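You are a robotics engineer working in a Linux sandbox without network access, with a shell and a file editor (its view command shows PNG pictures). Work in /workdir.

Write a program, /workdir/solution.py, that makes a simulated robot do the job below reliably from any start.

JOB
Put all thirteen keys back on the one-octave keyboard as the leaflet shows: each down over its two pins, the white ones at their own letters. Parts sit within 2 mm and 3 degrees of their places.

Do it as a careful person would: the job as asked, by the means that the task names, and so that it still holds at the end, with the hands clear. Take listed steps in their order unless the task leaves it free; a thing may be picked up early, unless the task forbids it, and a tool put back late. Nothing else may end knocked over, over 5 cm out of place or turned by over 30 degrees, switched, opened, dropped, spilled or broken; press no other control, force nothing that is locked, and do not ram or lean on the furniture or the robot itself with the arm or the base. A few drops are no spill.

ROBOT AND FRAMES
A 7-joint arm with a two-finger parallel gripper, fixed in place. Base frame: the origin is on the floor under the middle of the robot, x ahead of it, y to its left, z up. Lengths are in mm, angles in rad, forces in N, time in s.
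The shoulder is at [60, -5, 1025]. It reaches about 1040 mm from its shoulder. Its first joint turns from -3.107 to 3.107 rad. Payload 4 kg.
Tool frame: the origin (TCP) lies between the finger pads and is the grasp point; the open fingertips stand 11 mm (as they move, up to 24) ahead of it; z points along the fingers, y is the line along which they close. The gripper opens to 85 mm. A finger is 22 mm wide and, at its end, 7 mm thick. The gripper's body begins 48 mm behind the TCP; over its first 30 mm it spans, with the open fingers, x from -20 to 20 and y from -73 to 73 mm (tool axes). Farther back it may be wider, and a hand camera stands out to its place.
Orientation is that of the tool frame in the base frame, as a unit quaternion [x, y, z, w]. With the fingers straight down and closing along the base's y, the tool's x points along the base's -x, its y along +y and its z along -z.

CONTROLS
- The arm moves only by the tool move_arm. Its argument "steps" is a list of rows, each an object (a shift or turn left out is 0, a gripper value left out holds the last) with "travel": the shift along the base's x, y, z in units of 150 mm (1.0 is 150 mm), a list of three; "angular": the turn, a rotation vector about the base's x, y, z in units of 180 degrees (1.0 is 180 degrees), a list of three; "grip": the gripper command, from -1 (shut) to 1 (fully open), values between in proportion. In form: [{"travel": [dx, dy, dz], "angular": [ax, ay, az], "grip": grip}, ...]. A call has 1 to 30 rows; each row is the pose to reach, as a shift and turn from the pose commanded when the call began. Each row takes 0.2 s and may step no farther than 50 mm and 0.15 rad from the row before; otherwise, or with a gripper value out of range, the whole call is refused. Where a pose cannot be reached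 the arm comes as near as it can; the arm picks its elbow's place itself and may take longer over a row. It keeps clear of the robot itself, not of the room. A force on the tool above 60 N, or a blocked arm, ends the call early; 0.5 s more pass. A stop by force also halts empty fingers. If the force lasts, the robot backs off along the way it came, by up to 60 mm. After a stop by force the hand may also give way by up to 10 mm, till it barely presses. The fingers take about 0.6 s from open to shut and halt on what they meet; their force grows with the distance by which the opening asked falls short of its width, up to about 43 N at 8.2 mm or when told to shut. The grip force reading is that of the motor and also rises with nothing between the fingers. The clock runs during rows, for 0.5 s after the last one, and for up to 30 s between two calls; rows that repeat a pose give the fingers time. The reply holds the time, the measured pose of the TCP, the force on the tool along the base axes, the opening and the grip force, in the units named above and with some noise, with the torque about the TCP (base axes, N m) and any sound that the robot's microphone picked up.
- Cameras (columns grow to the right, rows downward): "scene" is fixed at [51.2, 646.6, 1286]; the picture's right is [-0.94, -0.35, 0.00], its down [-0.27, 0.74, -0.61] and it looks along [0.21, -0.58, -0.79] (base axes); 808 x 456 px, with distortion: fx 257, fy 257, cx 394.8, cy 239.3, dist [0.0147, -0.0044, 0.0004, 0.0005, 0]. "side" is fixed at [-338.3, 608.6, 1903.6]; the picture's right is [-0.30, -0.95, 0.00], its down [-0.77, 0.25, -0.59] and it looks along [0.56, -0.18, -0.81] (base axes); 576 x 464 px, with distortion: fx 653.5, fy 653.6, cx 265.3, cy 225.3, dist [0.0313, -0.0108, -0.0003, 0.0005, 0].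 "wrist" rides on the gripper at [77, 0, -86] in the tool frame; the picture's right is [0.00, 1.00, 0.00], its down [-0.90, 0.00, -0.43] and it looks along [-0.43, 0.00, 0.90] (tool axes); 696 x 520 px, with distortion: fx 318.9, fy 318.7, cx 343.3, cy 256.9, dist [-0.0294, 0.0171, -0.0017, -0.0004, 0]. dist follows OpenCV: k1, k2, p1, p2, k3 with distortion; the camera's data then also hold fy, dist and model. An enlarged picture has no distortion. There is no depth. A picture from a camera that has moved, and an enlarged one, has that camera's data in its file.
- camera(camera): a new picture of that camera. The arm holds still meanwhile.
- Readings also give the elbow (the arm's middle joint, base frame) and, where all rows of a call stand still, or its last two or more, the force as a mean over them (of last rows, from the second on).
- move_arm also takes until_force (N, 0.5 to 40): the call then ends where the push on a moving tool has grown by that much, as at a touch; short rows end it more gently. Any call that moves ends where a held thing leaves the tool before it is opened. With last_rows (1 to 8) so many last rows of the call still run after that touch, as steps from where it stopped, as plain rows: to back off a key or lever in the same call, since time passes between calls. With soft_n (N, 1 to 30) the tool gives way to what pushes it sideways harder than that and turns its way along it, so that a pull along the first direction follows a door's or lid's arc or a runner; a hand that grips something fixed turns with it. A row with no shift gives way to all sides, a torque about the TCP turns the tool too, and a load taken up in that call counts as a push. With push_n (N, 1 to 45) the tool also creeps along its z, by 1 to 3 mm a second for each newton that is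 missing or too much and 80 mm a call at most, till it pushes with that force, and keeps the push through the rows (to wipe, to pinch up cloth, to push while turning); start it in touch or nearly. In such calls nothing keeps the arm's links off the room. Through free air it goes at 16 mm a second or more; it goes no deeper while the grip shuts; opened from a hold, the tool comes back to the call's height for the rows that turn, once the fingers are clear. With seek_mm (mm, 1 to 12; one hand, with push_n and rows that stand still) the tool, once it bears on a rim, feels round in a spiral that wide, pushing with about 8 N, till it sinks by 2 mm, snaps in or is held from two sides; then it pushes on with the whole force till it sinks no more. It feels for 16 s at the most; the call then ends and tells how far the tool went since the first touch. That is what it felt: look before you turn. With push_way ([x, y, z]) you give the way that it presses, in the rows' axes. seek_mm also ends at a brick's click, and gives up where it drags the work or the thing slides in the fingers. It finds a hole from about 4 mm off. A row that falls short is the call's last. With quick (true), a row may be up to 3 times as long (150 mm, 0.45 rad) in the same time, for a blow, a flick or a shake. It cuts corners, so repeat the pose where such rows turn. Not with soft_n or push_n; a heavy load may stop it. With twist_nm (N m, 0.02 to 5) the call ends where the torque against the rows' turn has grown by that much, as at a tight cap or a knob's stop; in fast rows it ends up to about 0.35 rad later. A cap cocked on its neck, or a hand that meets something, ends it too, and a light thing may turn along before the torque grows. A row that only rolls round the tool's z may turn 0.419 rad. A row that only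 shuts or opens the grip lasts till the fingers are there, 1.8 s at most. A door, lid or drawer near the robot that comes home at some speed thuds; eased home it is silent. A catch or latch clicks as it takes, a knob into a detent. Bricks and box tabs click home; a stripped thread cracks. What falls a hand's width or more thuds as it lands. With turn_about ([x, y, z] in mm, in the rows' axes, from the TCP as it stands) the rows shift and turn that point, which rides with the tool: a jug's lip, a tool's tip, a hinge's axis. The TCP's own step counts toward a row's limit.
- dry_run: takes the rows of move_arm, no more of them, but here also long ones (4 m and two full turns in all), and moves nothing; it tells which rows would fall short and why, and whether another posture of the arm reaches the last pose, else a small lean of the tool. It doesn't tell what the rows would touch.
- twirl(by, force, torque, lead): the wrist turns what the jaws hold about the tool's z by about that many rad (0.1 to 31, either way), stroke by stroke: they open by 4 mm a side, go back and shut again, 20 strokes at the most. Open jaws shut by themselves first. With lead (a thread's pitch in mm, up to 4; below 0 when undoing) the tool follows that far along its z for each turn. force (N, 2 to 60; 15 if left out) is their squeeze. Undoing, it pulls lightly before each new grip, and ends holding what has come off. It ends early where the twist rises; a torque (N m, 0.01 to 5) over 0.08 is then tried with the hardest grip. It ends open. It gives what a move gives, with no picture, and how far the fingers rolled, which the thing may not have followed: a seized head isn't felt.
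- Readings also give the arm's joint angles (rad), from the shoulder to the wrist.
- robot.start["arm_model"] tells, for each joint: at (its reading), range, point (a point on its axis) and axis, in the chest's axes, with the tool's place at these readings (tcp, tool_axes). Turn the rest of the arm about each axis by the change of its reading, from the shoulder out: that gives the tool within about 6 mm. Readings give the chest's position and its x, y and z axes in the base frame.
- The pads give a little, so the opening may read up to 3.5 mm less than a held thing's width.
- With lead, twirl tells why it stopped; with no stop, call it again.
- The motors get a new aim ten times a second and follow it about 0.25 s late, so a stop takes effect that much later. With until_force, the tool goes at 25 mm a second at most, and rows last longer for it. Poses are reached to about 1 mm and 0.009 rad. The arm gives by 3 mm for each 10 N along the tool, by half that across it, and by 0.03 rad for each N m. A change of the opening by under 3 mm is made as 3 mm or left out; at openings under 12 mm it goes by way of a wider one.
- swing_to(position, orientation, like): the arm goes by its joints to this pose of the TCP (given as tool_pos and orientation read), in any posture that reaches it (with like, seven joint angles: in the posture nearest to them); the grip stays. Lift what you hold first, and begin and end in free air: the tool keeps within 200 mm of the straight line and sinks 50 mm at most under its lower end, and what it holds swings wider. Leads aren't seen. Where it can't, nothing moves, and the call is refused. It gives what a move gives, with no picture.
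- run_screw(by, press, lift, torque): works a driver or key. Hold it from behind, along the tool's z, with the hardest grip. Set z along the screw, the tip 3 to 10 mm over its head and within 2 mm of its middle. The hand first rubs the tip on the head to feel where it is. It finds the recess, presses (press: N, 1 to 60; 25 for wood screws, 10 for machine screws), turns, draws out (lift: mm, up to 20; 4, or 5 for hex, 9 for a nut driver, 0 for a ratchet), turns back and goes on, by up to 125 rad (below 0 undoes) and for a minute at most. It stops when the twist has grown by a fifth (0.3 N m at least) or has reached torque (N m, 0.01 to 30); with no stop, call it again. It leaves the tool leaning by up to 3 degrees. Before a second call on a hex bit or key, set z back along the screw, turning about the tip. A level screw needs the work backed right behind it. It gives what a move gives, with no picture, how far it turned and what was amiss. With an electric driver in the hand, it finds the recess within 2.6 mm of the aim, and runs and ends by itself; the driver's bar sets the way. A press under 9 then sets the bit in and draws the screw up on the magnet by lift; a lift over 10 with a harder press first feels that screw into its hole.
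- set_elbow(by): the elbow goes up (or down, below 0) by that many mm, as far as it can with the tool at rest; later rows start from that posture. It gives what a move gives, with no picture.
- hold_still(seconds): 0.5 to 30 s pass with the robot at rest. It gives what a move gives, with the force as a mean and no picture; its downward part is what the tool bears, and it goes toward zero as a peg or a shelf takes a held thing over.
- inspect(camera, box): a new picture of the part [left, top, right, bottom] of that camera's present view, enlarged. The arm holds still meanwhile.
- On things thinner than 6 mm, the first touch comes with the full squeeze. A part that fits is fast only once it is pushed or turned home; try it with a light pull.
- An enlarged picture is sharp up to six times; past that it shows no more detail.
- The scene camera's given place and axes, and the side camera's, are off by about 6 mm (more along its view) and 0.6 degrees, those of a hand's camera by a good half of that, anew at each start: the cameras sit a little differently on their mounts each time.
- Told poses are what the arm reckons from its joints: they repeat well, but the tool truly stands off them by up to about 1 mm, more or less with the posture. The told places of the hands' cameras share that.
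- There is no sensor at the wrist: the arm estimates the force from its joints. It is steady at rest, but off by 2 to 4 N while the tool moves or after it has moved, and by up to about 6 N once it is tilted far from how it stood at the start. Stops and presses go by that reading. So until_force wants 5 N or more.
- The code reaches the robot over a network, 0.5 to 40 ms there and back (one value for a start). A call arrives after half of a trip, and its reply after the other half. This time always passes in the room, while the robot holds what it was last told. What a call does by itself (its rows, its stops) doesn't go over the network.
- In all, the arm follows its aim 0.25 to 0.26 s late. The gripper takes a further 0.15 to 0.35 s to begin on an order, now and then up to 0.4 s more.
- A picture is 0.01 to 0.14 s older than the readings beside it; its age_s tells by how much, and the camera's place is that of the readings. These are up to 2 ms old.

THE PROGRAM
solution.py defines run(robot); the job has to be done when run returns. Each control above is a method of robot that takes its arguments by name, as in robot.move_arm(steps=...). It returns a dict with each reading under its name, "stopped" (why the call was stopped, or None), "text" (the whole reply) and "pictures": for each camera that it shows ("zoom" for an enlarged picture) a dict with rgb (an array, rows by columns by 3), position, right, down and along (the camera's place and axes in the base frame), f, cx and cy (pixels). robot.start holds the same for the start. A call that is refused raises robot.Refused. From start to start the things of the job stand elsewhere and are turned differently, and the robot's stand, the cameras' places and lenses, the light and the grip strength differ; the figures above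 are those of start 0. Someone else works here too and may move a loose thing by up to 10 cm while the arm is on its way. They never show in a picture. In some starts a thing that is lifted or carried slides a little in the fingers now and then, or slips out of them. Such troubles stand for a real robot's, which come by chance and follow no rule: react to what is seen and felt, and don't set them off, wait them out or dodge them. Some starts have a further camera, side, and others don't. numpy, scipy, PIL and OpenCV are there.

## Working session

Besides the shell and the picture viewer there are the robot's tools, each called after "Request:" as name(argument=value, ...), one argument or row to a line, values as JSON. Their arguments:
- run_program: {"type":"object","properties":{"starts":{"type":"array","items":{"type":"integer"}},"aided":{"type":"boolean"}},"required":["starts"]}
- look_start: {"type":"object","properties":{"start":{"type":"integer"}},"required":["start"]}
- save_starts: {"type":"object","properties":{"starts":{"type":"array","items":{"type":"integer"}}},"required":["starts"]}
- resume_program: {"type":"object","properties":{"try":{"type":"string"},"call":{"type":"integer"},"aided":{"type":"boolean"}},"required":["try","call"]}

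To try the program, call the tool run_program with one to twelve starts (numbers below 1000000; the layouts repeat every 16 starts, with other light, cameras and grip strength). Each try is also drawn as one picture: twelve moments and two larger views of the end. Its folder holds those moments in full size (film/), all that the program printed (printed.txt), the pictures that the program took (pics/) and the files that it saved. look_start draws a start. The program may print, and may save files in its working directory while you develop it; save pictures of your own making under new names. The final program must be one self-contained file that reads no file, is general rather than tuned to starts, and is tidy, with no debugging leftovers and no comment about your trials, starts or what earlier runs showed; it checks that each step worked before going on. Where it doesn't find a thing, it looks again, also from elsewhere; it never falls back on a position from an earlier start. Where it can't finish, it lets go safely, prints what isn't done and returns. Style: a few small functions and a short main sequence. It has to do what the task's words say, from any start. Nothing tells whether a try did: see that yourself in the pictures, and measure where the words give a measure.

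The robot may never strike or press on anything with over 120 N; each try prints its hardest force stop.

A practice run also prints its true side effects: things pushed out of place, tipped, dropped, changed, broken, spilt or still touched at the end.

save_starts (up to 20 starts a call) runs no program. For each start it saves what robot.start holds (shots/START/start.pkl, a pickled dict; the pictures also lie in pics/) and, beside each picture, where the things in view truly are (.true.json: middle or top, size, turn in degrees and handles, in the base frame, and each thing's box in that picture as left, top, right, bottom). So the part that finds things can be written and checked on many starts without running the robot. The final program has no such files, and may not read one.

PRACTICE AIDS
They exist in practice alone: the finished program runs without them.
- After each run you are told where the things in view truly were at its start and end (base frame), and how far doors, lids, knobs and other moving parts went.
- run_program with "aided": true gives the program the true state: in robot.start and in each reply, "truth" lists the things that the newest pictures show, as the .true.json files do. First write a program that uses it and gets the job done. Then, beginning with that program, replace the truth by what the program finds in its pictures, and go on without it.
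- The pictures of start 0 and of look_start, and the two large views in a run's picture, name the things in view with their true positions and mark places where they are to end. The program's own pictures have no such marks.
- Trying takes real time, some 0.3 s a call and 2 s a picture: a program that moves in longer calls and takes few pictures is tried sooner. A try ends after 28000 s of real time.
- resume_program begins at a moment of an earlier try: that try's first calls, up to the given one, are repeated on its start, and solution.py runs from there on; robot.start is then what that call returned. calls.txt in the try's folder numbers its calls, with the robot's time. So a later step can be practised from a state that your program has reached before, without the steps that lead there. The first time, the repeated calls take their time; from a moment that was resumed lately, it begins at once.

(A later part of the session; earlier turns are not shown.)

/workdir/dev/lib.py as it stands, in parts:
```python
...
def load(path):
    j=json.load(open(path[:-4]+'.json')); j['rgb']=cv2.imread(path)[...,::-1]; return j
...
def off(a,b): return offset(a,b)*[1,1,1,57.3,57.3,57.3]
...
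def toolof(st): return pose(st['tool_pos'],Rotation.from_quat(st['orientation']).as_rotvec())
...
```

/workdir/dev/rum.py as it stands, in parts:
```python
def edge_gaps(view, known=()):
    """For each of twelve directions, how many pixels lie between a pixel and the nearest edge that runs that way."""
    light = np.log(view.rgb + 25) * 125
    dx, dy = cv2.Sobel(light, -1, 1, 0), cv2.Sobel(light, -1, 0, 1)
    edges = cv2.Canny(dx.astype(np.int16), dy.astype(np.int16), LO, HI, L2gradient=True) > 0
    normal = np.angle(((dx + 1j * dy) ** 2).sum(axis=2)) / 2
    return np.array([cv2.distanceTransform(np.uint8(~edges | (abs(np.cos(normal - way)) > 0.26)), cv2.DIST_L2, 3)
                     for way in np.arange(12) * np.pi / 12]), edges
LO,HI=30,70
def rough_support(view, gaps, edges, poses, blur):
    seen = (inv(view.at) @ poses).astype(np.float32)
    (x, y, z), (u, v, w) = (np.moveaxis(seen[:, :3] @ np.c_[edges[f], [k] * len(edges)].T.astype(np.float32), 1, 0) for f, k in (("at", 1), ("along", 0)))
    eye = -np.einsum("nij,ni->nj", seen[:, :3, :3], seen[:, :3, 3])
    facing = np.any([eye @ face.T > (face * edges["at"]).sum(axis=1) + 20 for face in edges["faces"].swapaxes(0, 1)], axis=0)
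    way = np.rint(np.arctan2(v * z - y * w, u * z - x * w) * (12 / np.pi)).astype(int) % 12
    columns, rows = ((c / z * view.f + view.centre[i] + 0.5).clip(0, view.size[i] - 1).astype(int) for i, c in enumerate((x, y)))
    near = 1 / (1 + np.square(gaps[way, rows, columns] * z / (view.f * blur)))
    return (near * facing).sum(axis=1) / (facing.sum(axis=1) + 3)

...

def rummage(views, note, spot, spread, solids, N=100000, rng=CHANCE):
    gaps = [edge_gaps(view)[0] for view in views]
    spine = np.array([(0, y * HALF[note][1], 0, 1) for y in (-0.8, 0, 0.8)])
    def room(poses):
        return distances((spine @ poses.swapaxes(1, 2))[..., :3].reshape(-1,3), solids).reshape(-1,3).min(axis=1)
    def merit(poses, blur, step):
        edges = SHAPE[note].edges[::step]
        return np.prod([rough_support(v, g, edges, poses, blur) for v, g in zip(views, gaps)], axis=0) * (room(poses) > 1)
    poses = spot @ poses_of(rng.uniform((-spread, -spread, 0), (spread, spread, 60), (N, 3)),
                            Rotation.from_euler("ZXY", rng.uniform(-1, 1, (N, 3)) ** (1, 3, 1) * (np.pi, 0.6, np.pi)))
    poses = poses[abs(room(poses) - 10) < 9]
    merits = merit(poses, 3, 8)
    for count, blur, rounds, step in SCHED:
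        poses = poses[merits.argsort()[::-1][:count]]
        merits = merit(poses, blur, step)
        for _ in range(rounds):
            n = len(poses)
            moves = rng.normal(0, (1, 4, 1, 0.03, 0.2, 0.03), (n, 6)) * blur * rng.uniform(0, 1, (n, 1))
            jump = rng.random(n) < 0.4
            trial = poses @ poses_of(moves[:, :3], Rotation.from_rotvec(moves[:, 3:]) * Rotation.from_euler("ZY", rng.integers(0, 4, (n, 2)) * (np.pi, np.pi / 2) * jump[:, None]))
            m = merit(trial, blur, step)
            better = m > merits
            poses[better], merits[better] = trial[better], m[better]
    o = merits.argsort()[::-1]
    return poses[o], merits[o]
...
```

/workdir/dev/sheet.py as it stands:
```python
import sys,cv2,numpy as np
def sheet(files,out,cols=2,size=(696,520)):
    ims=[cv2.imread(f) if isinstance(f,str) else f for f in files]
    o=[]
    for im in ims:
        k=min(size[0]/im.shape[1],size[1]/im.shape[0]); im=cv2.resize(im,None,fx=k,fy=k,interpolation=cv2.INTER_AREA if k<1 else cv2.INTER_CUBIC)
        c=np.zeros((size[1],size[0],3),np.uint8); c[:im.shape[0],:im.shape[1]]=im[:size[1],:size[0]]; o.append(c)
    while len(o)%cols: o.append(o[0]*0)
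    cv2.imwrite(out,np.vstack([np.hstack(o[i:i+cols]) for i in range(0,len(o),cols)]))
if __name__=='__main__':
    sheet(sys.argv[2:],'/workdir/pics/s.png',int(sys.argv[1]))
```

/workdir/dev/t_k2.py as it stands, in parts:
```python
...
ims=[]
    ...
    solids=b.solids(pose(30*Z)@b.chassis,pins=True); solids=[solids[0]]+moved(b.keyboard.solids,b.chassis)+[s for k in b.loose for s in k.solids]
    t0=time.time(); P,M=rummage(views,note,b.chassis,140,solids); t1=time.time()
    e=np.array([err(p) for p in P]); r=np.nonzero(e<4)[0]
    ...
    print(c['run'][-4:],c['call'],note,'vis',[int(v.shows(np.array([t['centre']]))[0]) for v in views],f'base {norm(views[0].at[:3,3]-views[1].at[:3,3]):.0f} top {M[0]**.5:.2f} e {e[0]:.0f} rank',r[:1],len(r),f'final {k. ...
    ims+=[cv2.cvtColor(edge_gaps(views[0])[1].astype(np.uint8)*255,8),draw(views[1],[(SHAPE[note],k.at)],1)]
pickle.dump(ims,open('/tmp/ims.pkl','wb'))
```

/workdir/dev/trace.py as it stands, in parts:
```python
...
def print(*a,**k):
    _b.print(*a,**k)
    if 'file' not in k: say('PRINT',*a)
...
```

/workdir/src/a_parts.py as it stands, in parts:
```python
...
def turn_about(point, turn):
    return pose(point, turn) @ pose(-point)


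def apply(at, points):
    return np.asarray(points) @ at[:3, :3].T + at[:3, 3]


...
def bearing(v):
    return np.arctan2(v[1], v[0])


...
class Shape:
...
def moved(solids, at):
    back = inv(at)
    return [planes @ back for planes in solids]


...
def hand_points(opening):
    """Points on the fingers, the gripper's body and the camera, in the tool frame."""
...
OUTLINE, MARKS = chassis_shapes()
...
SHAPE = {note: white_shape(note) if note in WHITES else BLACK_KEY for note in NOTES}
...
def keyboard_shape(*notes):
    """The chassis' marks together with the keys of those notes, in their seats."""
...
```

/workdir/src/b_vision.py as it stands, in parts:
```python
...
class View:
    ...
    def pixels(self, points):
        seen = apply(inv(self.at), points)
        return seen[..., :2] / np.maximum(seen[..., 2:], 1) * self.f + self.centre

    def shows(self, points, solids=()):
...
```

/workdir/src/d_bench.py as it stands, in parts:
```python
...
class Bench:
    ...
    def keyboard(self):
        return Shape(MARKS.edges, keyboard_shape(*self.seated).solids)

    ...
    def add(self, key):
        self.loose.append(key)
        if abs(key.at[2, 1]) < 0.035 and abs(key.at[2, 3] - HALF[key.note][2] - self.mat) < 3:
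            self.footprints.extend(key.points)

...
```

```bash
cd /workdir/dev; python3 - <<'E'
s=open('rum.py').read()
s=s.replace('''    normal = np.angle(((dx + 1j * dy) ** 2).sum(axis=2)) / 2
''','''    normal = np.angle(((dx + 1j * dy) ** 2).sum(axis=2)) / 2
    if known:
        e = known.edges
        e = e[view.shows(e["at"], known.solids)]
        pts = e["at"][:, None] + np.arange(-5, 5.1, 0.5)[:, None] * e["along"][:, None]
        px = view.pixels(pts)
        way = np.repeat(bearing((px[:, -1] - px[:, 0]).T), px.shape[1])
        rows, cols = np.nonzero(edges)
        k = 4
        tree = cKDTree(np.c_[px.reshape(-1, 2) / (view.f / 319), k * np.cos(2 * way), k * np.sin(2 * way)])
        n = normal[rows, cols]
        edges[rows, cols] = tree.query(np.c_[np.c_[cols, rows] / (view.f / 319), -k * np.cos(2 * n), -k * np.sin(2 * n)])[0] > ER
''').replace("LO,HI=30,70","LO,HI=30,70; ER=2.5\nfrom scipy.spatial import cKDTree").replace("spread, solids, N","spread, solids, known, N").replace("edge_gaps(view)[0]","edge_gaps(view,known)[0]")
s+='''
def placed(shape, at):
    e = shape.edges.copy(); e["at"] = apply(at, e["at"]); e["along"] = e["along"] @ at[:3, :3].T
    return e
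def known_of(b):
    return Shape(np.concatenate([placed(keyboard_shape(*b.seated), b.chassis), placed(OUTLINE, b.chassis), *(placed(SHAPE[k.note], k.at) for k in b.loose)]),
        moved(b.keyboard.solids,b.chassis)+[s for k in b.loose for s in k.solids])
'''
open('rum.py','w').write(s)
s=open('t_k2.py').read()
s=s.replace("140,solids)","140,solids,known_of(b))").replace("edge_gaps(views[0])","edge_gaps(views[0],known_of(b))").replace("pickle.dump(ims,open('/tmp/ims.pkl','wb'))","sheet([ims[2*i+j] for j in (0,1) for i in (1,10,14)],'/workdir/pics/s.png',3,(600,450))")
open('t_k2.py','w').write(s)
E
python3 t_k2.py
```

```text
t122 45 C# vis [1, 1] base 134 top 0.54 e 168 rank [17] 3 final 0.50 e 19 tilt 101/8  2.3s 2.4s
t122 62 C# vis [1, 1] base 131 top 0.56 e 1 rank [0] 6 final 0.85 e 1 tilt 91/90  2.2s 0.7s
t122 217 D# vis [1, 1] base 130 top 0.47 e 3 rank [0] 10 final 0.83 e 0 tilt 21/21  2.3s 0.8s
t122 234 D# vis [1, 1] base 131 top 0.51 e 1 rank [0] 4 final 0.60 e 1 tilt 2/0  2.3s 3.4s
t122 270 F# vis [1, 1] base 132 top 0.65 e 1 rank [0] 6 final 0.80 e 1 tilt 1/0  2.3s 3.3s
t122 287 F# vis [1, 1] base 131 top 0.42 e 3 rank [0] 4 final 0.75 e 2 tilt 92/90  2.3s 3.4s
7020 226 G vis [1, 1] base 210 top 0.44 e 2 rank [0] 10 final 0.85 e 1 tilt 1/0  2.5s 0.7s
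7020 802 G# vis [1, 1] base 121 top 0.47 e 2 rank [0] 3 final 0.84 e 1 tilt 54/54  2.3s 0.9s
7020 1116 C vis [1, 1] base 148 top 0.50 e 3 rank [0] 9 final 0.46 e 2 tilt 0/0  2.4s 3.8s
7020 1175 G vis [1, 1] base 199 top 0.40 e 51 rank [2] 7 final 0.85 e 1 tilt 0/0  2.4s 1.1s
7037 137 E vis [1, 1] base 122 top 0.43 e 4 rank [1] 11 final 0.82 e 1 tilt 42/42  2.5s 0.6s
7037 297 A vis [1, 1] base 186 top 0.60 e 2 rank [0] 11 final 0.91 e 0 tilt 0/0  2.5s 0.9s
7037 932 A vis [1, 1] base 228 top 0.46 e 2 rank [0] 7 final 0.84 e 1 tilt 0/0  2.4s 0.7s
7037 1744 A# vis [1, 1] base 123 top 0.48 e 4 rank [1] 9 final 0.94 e 1 tilt 1/0  2.2s 1.1s
7037 1827 A vis [1, 1] base 201 top 0.75 e 1 rank [0] 7 final 0.96 e 1 tilt 0/0  2.4s 0.9s
7054 371 high C vis [1, 1] base 165 top 0.59 e 1 rank [0] 12 final 0.94 e 0 tilt 0/0  2.5s 0.9s
```

View /workdir/pics/s.png

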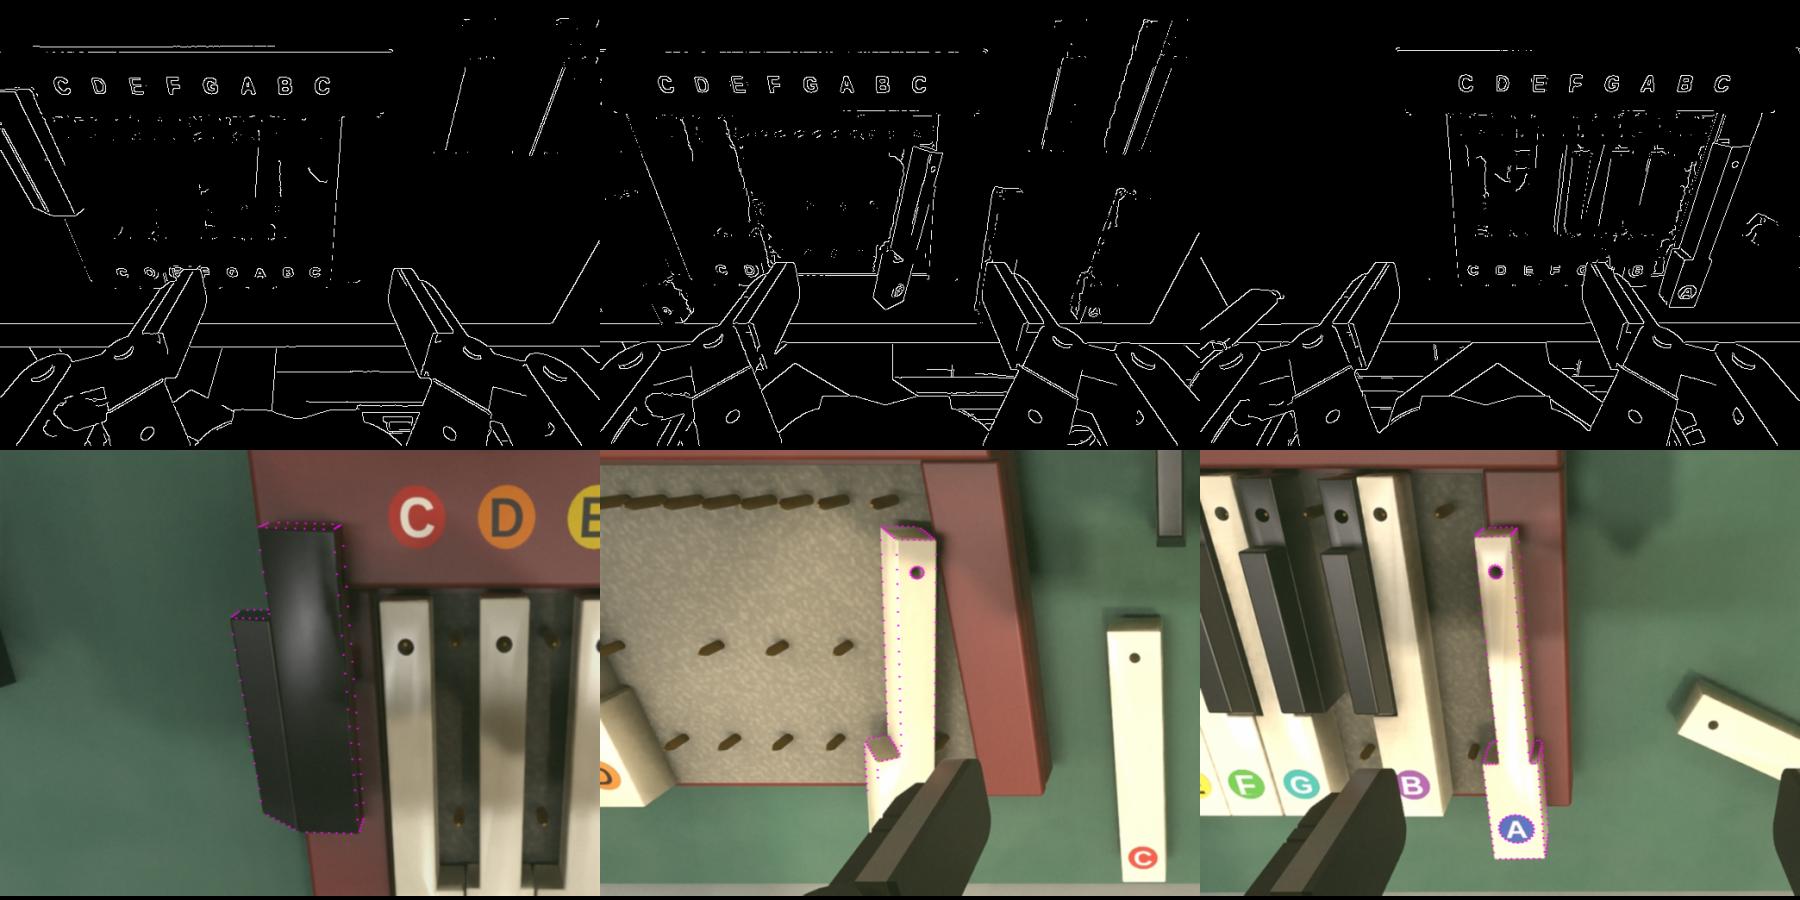

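```bash
cd /workdir; awk -F'[][]' '$2>=1765 && $2<=1822' runs/020_start7037/log.txt | grep -v chassis | cut -c1-150 | head -30; echo; awk -F'[][]' '$2>=2655' runs/020_start7037/log.txt | grep -v "chassis\|recognise" | cut -c1-150 | head -24; echo;  awk -F'[][]' '$2>=1525 && $2<=1660' runs/020_start7037/log.txt | grep -v "chassis" | cut -c1-260 | head -40
```

```text
[1767] placed A# True False 0.74 [-0.04 -0.1   1.42 -0.54  0.22  0.14]
[1770]    # move_arm ["stopped in row 22: the force on the tool changed by as much as was asked; the commanded pose now lies on the row's line, as far
[1772] PRESS A# True
[1779] placed C True True 0.94 [ 0.08  0.04 -0.41 -0.12  0.19  0.05]
[1783] placed C# False False 0.31 [ 0.03 -0.03  1.94 -1.81 -0.31 -0.06]
[1787] placed D True True 0.95 [ 0.04  0.08 -0.55 -0.32 -0.24  0.25]
[1791] placed D# True True 0.95 [-0.05  0.11 -0.06  0.25 -0.44 -0.04]
[1795] placed E True True 0.97 [ 0.07  0.07 -0.81 -0.54 -0.03  0.23]
[1799] placed F True True 0.9 [-0.13  0.24 -0.24  0.02 -0.49  0.02]
[1803] placed F# True True 0.95 [ 0.02  0.16  0.26  0.43 -0.27 -0.11]
[1807] placed G True True 0.9 [-0.04  0.08 -0.61 -0.33  0.09 -0.15]
[1811] placed G# True True 0.79 [-0.06  0.14  1.26  0.62  0.04 -0.11]
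[1815] placed A# True True 0.71 [-0.01 -0.18  1.48 -0.38  0.15  0.21]
[1819] placed B True True 0.79 [-0.09  0.    0.05 -0.25 -0.23 -0.13]
[1820] SEARCH KEYBOARD

[2658] SETDOWN A 0.00 [532.5 160.6 755.4] yaw 62.7 pitch 0.2 roll -0.0 err 1 [-0.02  0.75 -0.68  1.73  0.59  0.87  1.75]
[2658] SEARCH KEYBOARD
[2666]   hunt 96 C# -0.10 [400.  393.1 805.2] yaw 48.5 pitch -21.0 roll -175.3 err 50 20.9s
[2670] add C# 1.00 [ 10.2 528.2 750.6] yaw 57.2 pitch -3.9 roll 90.0 err 2
[2674] hover C# 0.97 [ 10.4 528.3 748.7] yaw 57.3 pitch -4.6 roll 90.9 err 1
[2680] picked 30.0 44.0 0.74 [-0.56  0.29  0.06 -0.21  0.11 -0.17]
[2685] held C# True 0.97 [-1.13  0.44  0.15 -0.19  0.14  0.21]
[2686]  let go [249.1 574.1 751.9] yaw -144.3 pitch 0.1 roll 90.3
[2691] SETDOWN C# 0.00 [249.1 574.1 751.9] yaw -144.3 pitch 0.1 roll 90.3 err 1 [ 1.37  0.91  0.25  1.2  -0.23  1.05 -2.06]
[2696] hover C# 0.85 [250.2 573.7 753.5] yaw -144.1 pitch 1.7 roll 90.3 err 2
[2702] picked 30.0 43.7 0.91 [ 1.01 -0.6   0.03  0.17  0.06 -1.87]
[2707] held C# True 1.0 [ 0.96 -0.42 -0.12  0.15  0.06 -0.59]
[2708]  let go [115.3 485.2 790.6] yaw 115.4 pitch 89.8 roll -83.7
[2713] SETDOWN C# 0.00 [115.3 485.2 790.6] yaw 115.4 pitch 89.8 roll -83.7 err 1 [ 1.71  0.78 -0.49  2.06  1.44  1.15  0.43]
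[2718] hover C# 0.86 [114.7 485.3 790.5] yaw -42.0 pitch 89.7 roll 77.2 err 1
[2724] picked 11.8 43.9 0.89 [-0.21 -0.02  0.32  0.26  0.02  0.22]
[2729] held C# True 0.88 [-0.34 -0.09  0.77  0.61 -0.02  0.15]
[2730]  let go [197.7 543.  762.4] yaw -173.1 pitch 0.1 roll 0.1
[2735] SETDOWN C# 0.00 [197.7 543.  762.4] yaw -173.1 pitch 0.1 roll 0.1 err 2 [ 0.21  1.48 -1.45  2.25  2.26  0.91 -1.06]
[2740] hover C# 0.98 [196.6 542.9 761. ] yaw -172.8 pitch -0.0 roll 0.0 err 0
[2746] picked 11.8 43.7 0.84 [-0.1   0.56  1.14  0.58 -0.05 -0.  ]
[2752] held C# True 0.95 [-0.11  0.4   0.89  0.22 -0.03 -0.02]
[2754]  let go [332.2 402.1 785.6] yaw -44.8 pitch -0.0 roll -0.1
[2761] placed C# True True 0.88 [ 0.1  -0.17 -0.07 -0.32 -0.4  -0.09]

[1530] picked 11.8 44.3 0.86 [-0.08  1.04  1.32  0.9  -0.1  -0.16]
[1531] INJECT D# 0.11
[1532] PRINT D#: injected drop
[1539]   recognise 8 A# 1.00 [549.5 259.5 751.6] yaw -43.7 pitch 0.6 roll 91.3 err 2
[1539] add A# 1.00 [549.5 259.5 751.6] yaw -43.7 pitch 0.6 roll 91.3 err 2
[1543]   recognise 1 A# 0.87 [549.9 259.9 752.5] yaw -44.2 pitch 0.9 roll 90.1 err 1
[1543] hover A# 0.84 [549.5 259.5 751.7] yaw -43.9 pitch 0.4 roll 90.4 err 2
[1549] picked 30.0 43.9 0.88 [-0.2  -0.07 -0.02 -0.1   0.12 -0.17]
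[1554] held A# True 0.98 [-0.68  0.21  0.05 -0.13  0.17 -0.2 ]
[1555]  let go [112.9 487.8 752.2] yaw -155.9 pitch 0.0 roll 89.8
[1560] SETDOWN A# 0.00 [112.9 487.8 752.2] yaw -155.9 pitch 0.0 roll 89.8 err 1 [ 1.71  0.71  0.41  1.7  -0.37  0.82 -2.28]
[1565]   recognise 1 A# 0.94 [113.7 487.5 752.6] yaw -156.0 pitch 0.3 roll 89.9 err 1
[1565] hover A# 0.90 [113.3 487.4 752.2] yaw -156.1 pitch 0.5 roll 89.9 err 1
[1571] picked 30.0 44.1 0.93 [ 0.05 -0.25  0.04 -0.11 -0.   -0.81]
[1573]    # move_arm ['out of reach, approached as far as the arm can: row 14 (row 14: joint 7 at its end (1 is at the shoulder); short by 5.0 mm and 0.157 rad)']
[1578] held A# True 1.0 [ 0.12 -0.55  0.06 -0.14  0.01  0.52]
[1579]  let go [ 67.9 472.5 789.6] yaw 146.6 pitch 89.6 roll -106.6
[1584] SETDOWN A# 0.00 [ 67.9 472.5 789.6] yaw 146.6 pitch 89.6 roll -106.6 err 1 [ 1.83  0.71 -0.43  2.15 -1.68 -1.05 -2.73]
[1586]    # move_arm ["out of reach, approached as far as the arm can: row 3 (row 3: the arm would meet the robot's body; short by 23.0 mm and 0.0 rad)"]
[1586] UNWIND [ 1.83  0.71 -0.43  2.15 -1.68 -1.05 -2.73] [ 0.97  0.65 -1.62  2.13 -1.84 -1.68 -2.34]
[1587]    # move_arm ["out of reach, approached as far as the arm can: row 1 (row 1: the arm would meet the robot's body; short by 13.0 mm and 0.14 rad)"]
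[1588]    # move_arm ["out of reach, approached as far as the arm can: row 1 (row 1: the arm would meet the robot's body; short by 13.0 mm and 0.14 rad)"]
[1590]    # move_arm ["out of reach, approached as far as the arm can: row 1 (row 1: the arm would meet the robot's body; short by 33.0 mm and 0.0 rad)"]
[1590] UNWIND [ 0.98  0.65 -1.62  2.13 -1.85 -1.68 -2.34] [ 0.98  0.65 -1.62  2.13 -1.85 -1.68 -2.34]
[1591]    # move_arm ["out of reach, approached as far as the arm can: row 1 (row 1: the arm would meet the robot's body; short by 13.0 mm and 0.14 rad)"]
[1593]    # move_arm ["out of reach, approached as far as the arm can: row 1 (row 1: the arm would meet the robot's body; short by 33.0 mm and 0.0 rad)"]
[1593] UNWIND [ 0.98  0.65 -1.62  2.13 -1.85 -1.68 -2.34] [ 0.98  0.65 -1.62  2.13 -1.85 -1.68 -2.34]
[1593] PRINT D#: the arm was held up on its way
[1595]    # move_arm ["out of reach, approached as far as the arm can: row 1 (row 1: the arm would meet the robot's body; short by 9.0 mm and 0.0 rad)"]
[1598]    # move_arm ["out of reach, approached as far as the arm can: row 1 (row 1: the arm would meet the robot's body; short by 33.0 mm and 0.0 rad)"]
[1598] UNWIND [ 0.98  0.65 -1.62  2.13 -1.85 -1.68 -2.34] [ 0.98  0.65 -1.62  2.13 -1.85 -1.68 -2.34]
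[1603]   recognise 8 A# 0.39 [106.9 245.4 754.9] yaw 88.9 pitch 1.8 roll 99.7 err 99
[1604]   recognise 8 A# 0.59 [-36.6 637.5 749.1] yaw -44.9 pitch -0.9 roll -87.0 err 99
[1605]   recognise 8 A# 0.45 [-23.6 245.6 755.8] yaw -92.8 pitch -4.2 roll -97.5 err 99
[1606]   recognise 8 A# 0.41 [105.8 244.5 754.2] yaw 90.2 pitch -0.0 roll -76.8 err 99
[1609]   hunt 12 A# 0.33 [-26.1 634.6 767.8] yaw -46.2 pitch 1.0 roll 177.3 err 99 2.3s
[1610]    # move_arm ["out of reach, approached as far as the arm can: row 8 (row 8: the arm would meet the robot's body; short by 17.0 mm and 0.017 rad)"]
[1611]    # move_arm ["out of reach, approached as far as the arm can: row 1 (row 1: the arm would meet the robot's body; short by 30.0 mm and 0.035 rad)"]
[1613]    # move_arm ["out of reach, approached as far as the arm can: row 1 (row 1: the arm would meet the robot's body; short by 13.0 mm and 0.122 rad)"]
[1613] UNWIND [ 1.09  1.   -2.13  1.95 -2.11 -1.69  2.02] [ 1.08  1.   -2.13  1.95 -2.11 -1.69  2.  ]
```

```bash
cd /workdir; awk -F'[][]' '$2>=1614 && $2<=1660' runs/020_start7037/log.txt | grep -v "chassis\|recognise\|robot's body" | cut -c1-160 | head -20; awk -F'[][]' '$2>=800 && $2<=812' runs/020_start7003/log.txt | cut -c1-220|head -4; cat dev/joints.py; python3 - <<'E'
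import pickle,numpy as np
s=pickle.load(open('/workdir/shots/6001/start.pkl','rb'))
m=s['arm_model']
for k,v in m.items(): print(k,np.round(v,3).tolist() if not isinstance(v,str) else v)
print(s['text'])
E
```

```text
[1616] UNWIND [ 1.08  1.   -2.13  1.95 -2.11 -1.69  2.  ] [ 1.08  1.   -2.13  1.95 -2.11 -1.69  2.  ]
[1616] PRINT D#: the arm was held up on its way
[1621] UNWIND [ 1.08  1.   -2.13  1.95 -2.11 -1.69  2.  ] [ 1.08  1.   -2.13  1.95 -2.11 -1.69  2.  ]
[1621] SEARCH KEYBOARD
[1628]   hunt 96 D# 0.92 [332.  403.  781.9] yaw -45.0 pitch 0.0 roll 2.6 err 2 15.8s
[1628] add D# 0.92 [332.  403.  781.9] yaw -45.0 pitch 0.0 roll 2.6 err 2
[1631] hover D# 0.91 [332.1 402.6 781.2] yaw -44.8 pitch -0.4 roll 1.6 err 1
[1637] picked 10.3 43.4 0.73 [-0.08 -2.   -2.12 -1.56 -0.04 -0.04]
[1642] held D# True 0.68 [-0.01  0.56  1.28  1.43 -0.06 -0.21]
[1644]  let go [351.9 383.6 782.9] yaw -45.3 pitch 0.3 roll -0.0
[1651] placed D# True True 0.94 [-0.04  0.09  0.5   0.37 -0.25  0.  ]
[1656] UNWIND [-0.    1.29 -1.74  1.67 -1.87 -1.71  2.21] [-0.51  0.89 -1.87  1.22 -2.17 -2.01  2.97]
[1659] hover A# 0.75 [261.2 554.8 761. ] yaw -44.5 pitch -0.0 roll -0.0 err 1
[802]   recognise 8 E 0.30 [206.7 345.1 753.4] yaw -135.0 pitch 0.0 roll -91.6 err 99
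[803]   recognise 8 E 0.52 [-102.1  224.7  756.3] yaw 138.5 pitch -0.5 roll 0.5 err 99
[804]    # move_arm ["out of reach, approached as far as the arm can: row 8 (row 8: the arm would meet the robot's body; short by 32.0 mm and 0.087 rad)"]
[805]    # move_arm ["out of reach, approached as far as the arm can: row 1 (row 1: the arm would meet the robot's body; short by 32.0 mm and 0.087 rad)"]
import pickle,sys,glob,numpy as np
np.set_printoptions(precision=2,suppress=True,linewidth=200)
f=open(f'/workdir/runs/{sys.argv[1]}/rec.pkl','rb'); a,b=int(sys.argv[2]),int(sys.argv[3]); i=-1
from scipy.spatial.transform import Rotation
while True:
    try: n,kw,o=pickle.load(f)
    except Exception: break
    if n=='note': continue
    i+=1
    if n=='start' and a==0: print(o['arm_model']['range'])
    if a<=i<=b and 'tool_pos' in o:
        R=Rotation.from_quat(o['orientation']).as_matrix()
        print(i,n,len(kw.get('steps',[])),np.array(o['tool_pos']),'x',R[:,0],'z',R[:,2],np.array(o['joint angles']),o['gripper_width'],np.array(o['ft_force']))
    if i>b: break
at [-0.764, 0.649, -1.579, 1.454, 0.653, 1.668, 2.399]
range [[-3.054, 3.054], [-2.199, 2.199], [-3.054, 3.054], [0.035, 2.531], [-3.054, 3.054], [-2.042, 2.042], [-3.054, 3.054]]
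point [[60.0, 0.0, -128.4], [56.3, -3.9, 0.0], [143.6, -96.5, 167.6], [231.7, -181.0, 339.1], [381.0, -37.4, 363.3], [458.6, 33.9, 373.7], [458.6, 34.1, 206.2]]
axis [[0.0, 0.0, 1.0], [0.692, 0.722, 0.0], [-0.436, 0.418, -0.797], [-0.58, 0.546, 0.604], [-0.734, -0.672, -0.098], [-0.676, 0.737, -0.0], [-0.001, -0.0, 1.0]]Traceback (most recent call last):
  File "<stdin>", line 4, in <module>
    return _wrapfunc(a, 'round', decimals=decimals, out=out)
    return _wrapit(obj, method, *args, **kwds)
    result = getattr(arr, method)(*args, **kwds)
numpy._core._exceptions._UFuncOutputCastingError: Cannot cast ufunc 'multiply' output from dtype('float64') to dtype('bool') with casting rule 'same_kind'
```

```bash
cd /workdir/dev; cat ed.py; cat > t_fk.py <<'E'
from lib import *
def states(run):
    f=open(f'/workdir/runs/{run}/rec.pkl','rb')
    while True:
        try: n,kw,o=pickle.load(f)
        except Exception: return
        if 'tool_pos' in o: o.pop('pictures',0); yield o
for run in ('020_start7037','020_start7003','020_start7054','016_start5051'):
    S=list(states(run)); m=S[0]['arm_model']; T0=toolof(S[0])
    if run.endswith('7037'): print({k:v for k,v in m.items() if k not in('at','range','point','axis')},S[0]['chest axes'])
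    def fk(q):
        at=T0
        for p,a,d in list(zip(m['point'],m['axis'],np.array(q)-m['at']))[::-1]:
            at=turn_about(np.array(p)+S[0]['chest position'],d*np.array(a))@at
        return at
    e=np.array([off(fk(s['joint angles']),toolof(s)) for s in S[::5]]); print(run,'fk err',abs(e).max(0))
    worst=[]
    for s in S[::3]:
        q=np.array(s['joint angles']); t=bearing(np.array(s['tool_pos'])-(60,0,0)); h=np.array([t,.3,0,1.25,0,1.59,0])
        P=np.array([fk(x)[:3,3] for x in np.linspace(q,h,21)]); r=norm(P[:,:2]-(60,0),axis=1)
        worst.append(((P[:,2]-P[0,2]).min(), ((r-r[0])*(P[:,2]-P[0,2]<60)).max(), r.max(), *q))
    w=np.array(worst); print(w[w[:,0].argmin()],w[w[:,1].argmax()],w[w[:,2].argmax()],sep='\n')
E
python3 t_fk.py
```

```text
A,B,C,D,E=[f'/workdir/src/{n}.py' for n in ('a_parts','b_vision','c_arm','d_bench','e_job')]
T='/workdir/dev/trace.py'
def sub(path, old, new):
    s=open(path).read(); assert s.count(old)==1,(path,old,s.count(old)); open(path,'w').write(s.replace(old,new))
def between(path, start, end, new):
    s=open(path).read(); assert s.count(start)==1,(start,s.count(start)); i=s.index(start); j=s.index(end,i) if end else len(s)
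    open(path,'w').write(s[:i]+new+s[j:])
{'slides': [False, False, False, False, False, False, False], 'tcp': [496.0, 63.8, -10.1], 'tool_axes': [[-1.0, -0.0015, 0.0003], [-0.0015, 1.0, 0.0001], [-0.0003, 0.0001, -1.0]]} [[1.0, 0.0, 0.0], [0.0, 1.0, 0.0], [0.0, 0.0, 1.0]]
020_start7037 fk err [1.49 1.61 1.11 0.22 0.21 0.27]
[-88.21  -0.   543.62   0.27   1.33  -1.55   2.14   2.01   0.87  -0.97]
[  0.   267.52 723.09   1.08   1.    -2.13   1.95  -2.11  -1.69   2.  ]
[  0.   112.39 856.63   0.74   1.28  -1.25   1.25  -1.95  -1.38   2.03]
020_start7003 fk err [1.14 1.21 1.   0.22 0.21 0.17]
[-46.79   0.   490.76   0.65   0.46   0.25   0.87  -0.12   1.83   0.09]
[  0.   265.75 725.5    1.84   1.01   2.25   2.07   2.16  -1.72  -1.83]
[-26.65 220.99 855.83   2.04   1.17   1.57   1.2    2.63  -1.3   -1.07]
020_start7054 fk err [1.11 0.9  0.62 0.18 0.15 0.19]
[-27.56  16.19 476.79  -1.     1.19  -0.94   2.14   0.25   0.06   1.35]
[  0.   188.42 750.84   1.78   0.55   1.4    1.7    2.59  -1.37  -1.08]
[  0.   164.9  830.98   1.97   1.16   1.36   1.46   2.05  -1.42  -2.96]
016_start5051 fk err [0.36 0.71 0.43 0.07 0.12 0.13]
[-86.51  39.14 439.11   2.3   -0.5    1.63   1.09   0.54   1.96   2.71]
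[-86.31  39.26 439.11   2.15  -0.61   1.3    1.19   0.63   1.91   1.  ]
[  0.     4.37 460.32   3.06  -0.92   1.65   1.85   1.05   1.26  -0.1 ]
```

```bash
cd /workdir/dev; cat > t_fk2.py <<'E'
from lib import *
import re
for run in ('020_start7037','020_start7003','020_start7054','018_start5051'):
    f=open(f'/workdir/runs/{run}/rec.pkl','rb'); s0=pickle.load(f)[2]; m=s0['arm_model']; T0=toolof(s0)
    def fk(q):
        at=T0
        for p,a,d in list(zip(m['point'],m['axis'],np.array(q)-m['at']))[::-1]:
            at=turn_about(np.array(p)+s0['chest position'],d*np.array(a))@at
        return at
    seen=set()
    for l in open(f'/workdir/runs/{run}/log.txt'):
        if 'UNWIND' in l:
            q=np.array(re.findall(r'\[([^\]]*)\]',l)[2].split(),float)
            if tuple(q.round(1)) in seen or abs(q[2])<.4 and q[5]>0: continue
            seen.add(tuple(q.round(1))); out=[]
            for home,bump in (([.3,0,1.25,0,1.59,0],0),([.1,0,1.3,0,1.74,0],0),([.3,0,1.25,0,1.59,0],.4)):
                t=bearing(fk(q)[:3,3]-(60,0,0)); Q=np.linspace(q,[t,*home],25); Q[:,1]-=bump*np.sin(np.linspace(0,np.pi,25))
                P=np.array([apply(fk(x),hand_points(85)) for x in Q]); r=norm(P[...,:2]-(60,0),axis=-1)
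                C=np.array([fk(x)[:3,3] for x in Q]); dev=max(norm(C[i+2]-(C[i]+C[i+4])/2) for i in range(0,24,4))
                out.append((P[...,2].min().round(),P[...,2][r>620].min(initial=9999).round(),r.max().round(),r.min().round(),dev.round()))
            print(q,fk(q)[:3,3].round(),np.array(out,int).tolist())
E
python3 t_fk2.py
```

```text
[ 0.97  0.65 -1.62  2.13 -1.84 -1.68 -2.34] [  91.  392. 1020.] [[1000, 1055, 729, 280, 14], [1001, 1072, 705, 280, 15], [1004, 1215, 648, 280, 18]]
[ 1.08  1.   -2.13  1.95 -2.11 -1.69  2.  ] [-101.  316. 1028.] [[1011, 1059, 742, 297, 17], [1013, 1079, 721, 297, 17], [1014, 1183, 681, 297, 21]]
[-0.51  0.89 -1.87  1.22 -2.17 -2.01  2.97] [ 497.   64. 1125.] [[1101, 1132, 816, 382, 23], [1107, 1150, 786, 313, 25], [1113, 1232, 693, 382, 29]]
[ 1.99  0.73  1.87  1.77  2.71 -0.86 -0.38] [ 485.  244. 1127.] [[1081, 1119, 754, 371, 17], [1103, 1135, 736, 312, 18], [1110, 1172, 694, 371, 24]]
[ 0.25  0.16  0.67  1.74  2.26 -1.37 -1.36] [ 493.   81. 1123.] [[1106, 1174, 725, 354, 15], [1108, 1244, 695, 312, 16], [1108, 9999, 594, 354, 22]]
[ 0.87  0.44  1.16  1.26  2.74 -1.68 -0.59] [ 495.   76. 1127.] [[1108, 1154, 781, 352, 23], [1111, 1171, 752, 312, 24], [1113, 1325, 647, 352, 31]]
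[ 0.91  0.49  1.27  1.26  2.67 -1.71 -0.54] [ 495.   82. 1124.] [[1105, 1143, 788, 355, 23], [1107, 1161, 760, 312, 24], [1113, 1310, 657, 355, 30]]
```

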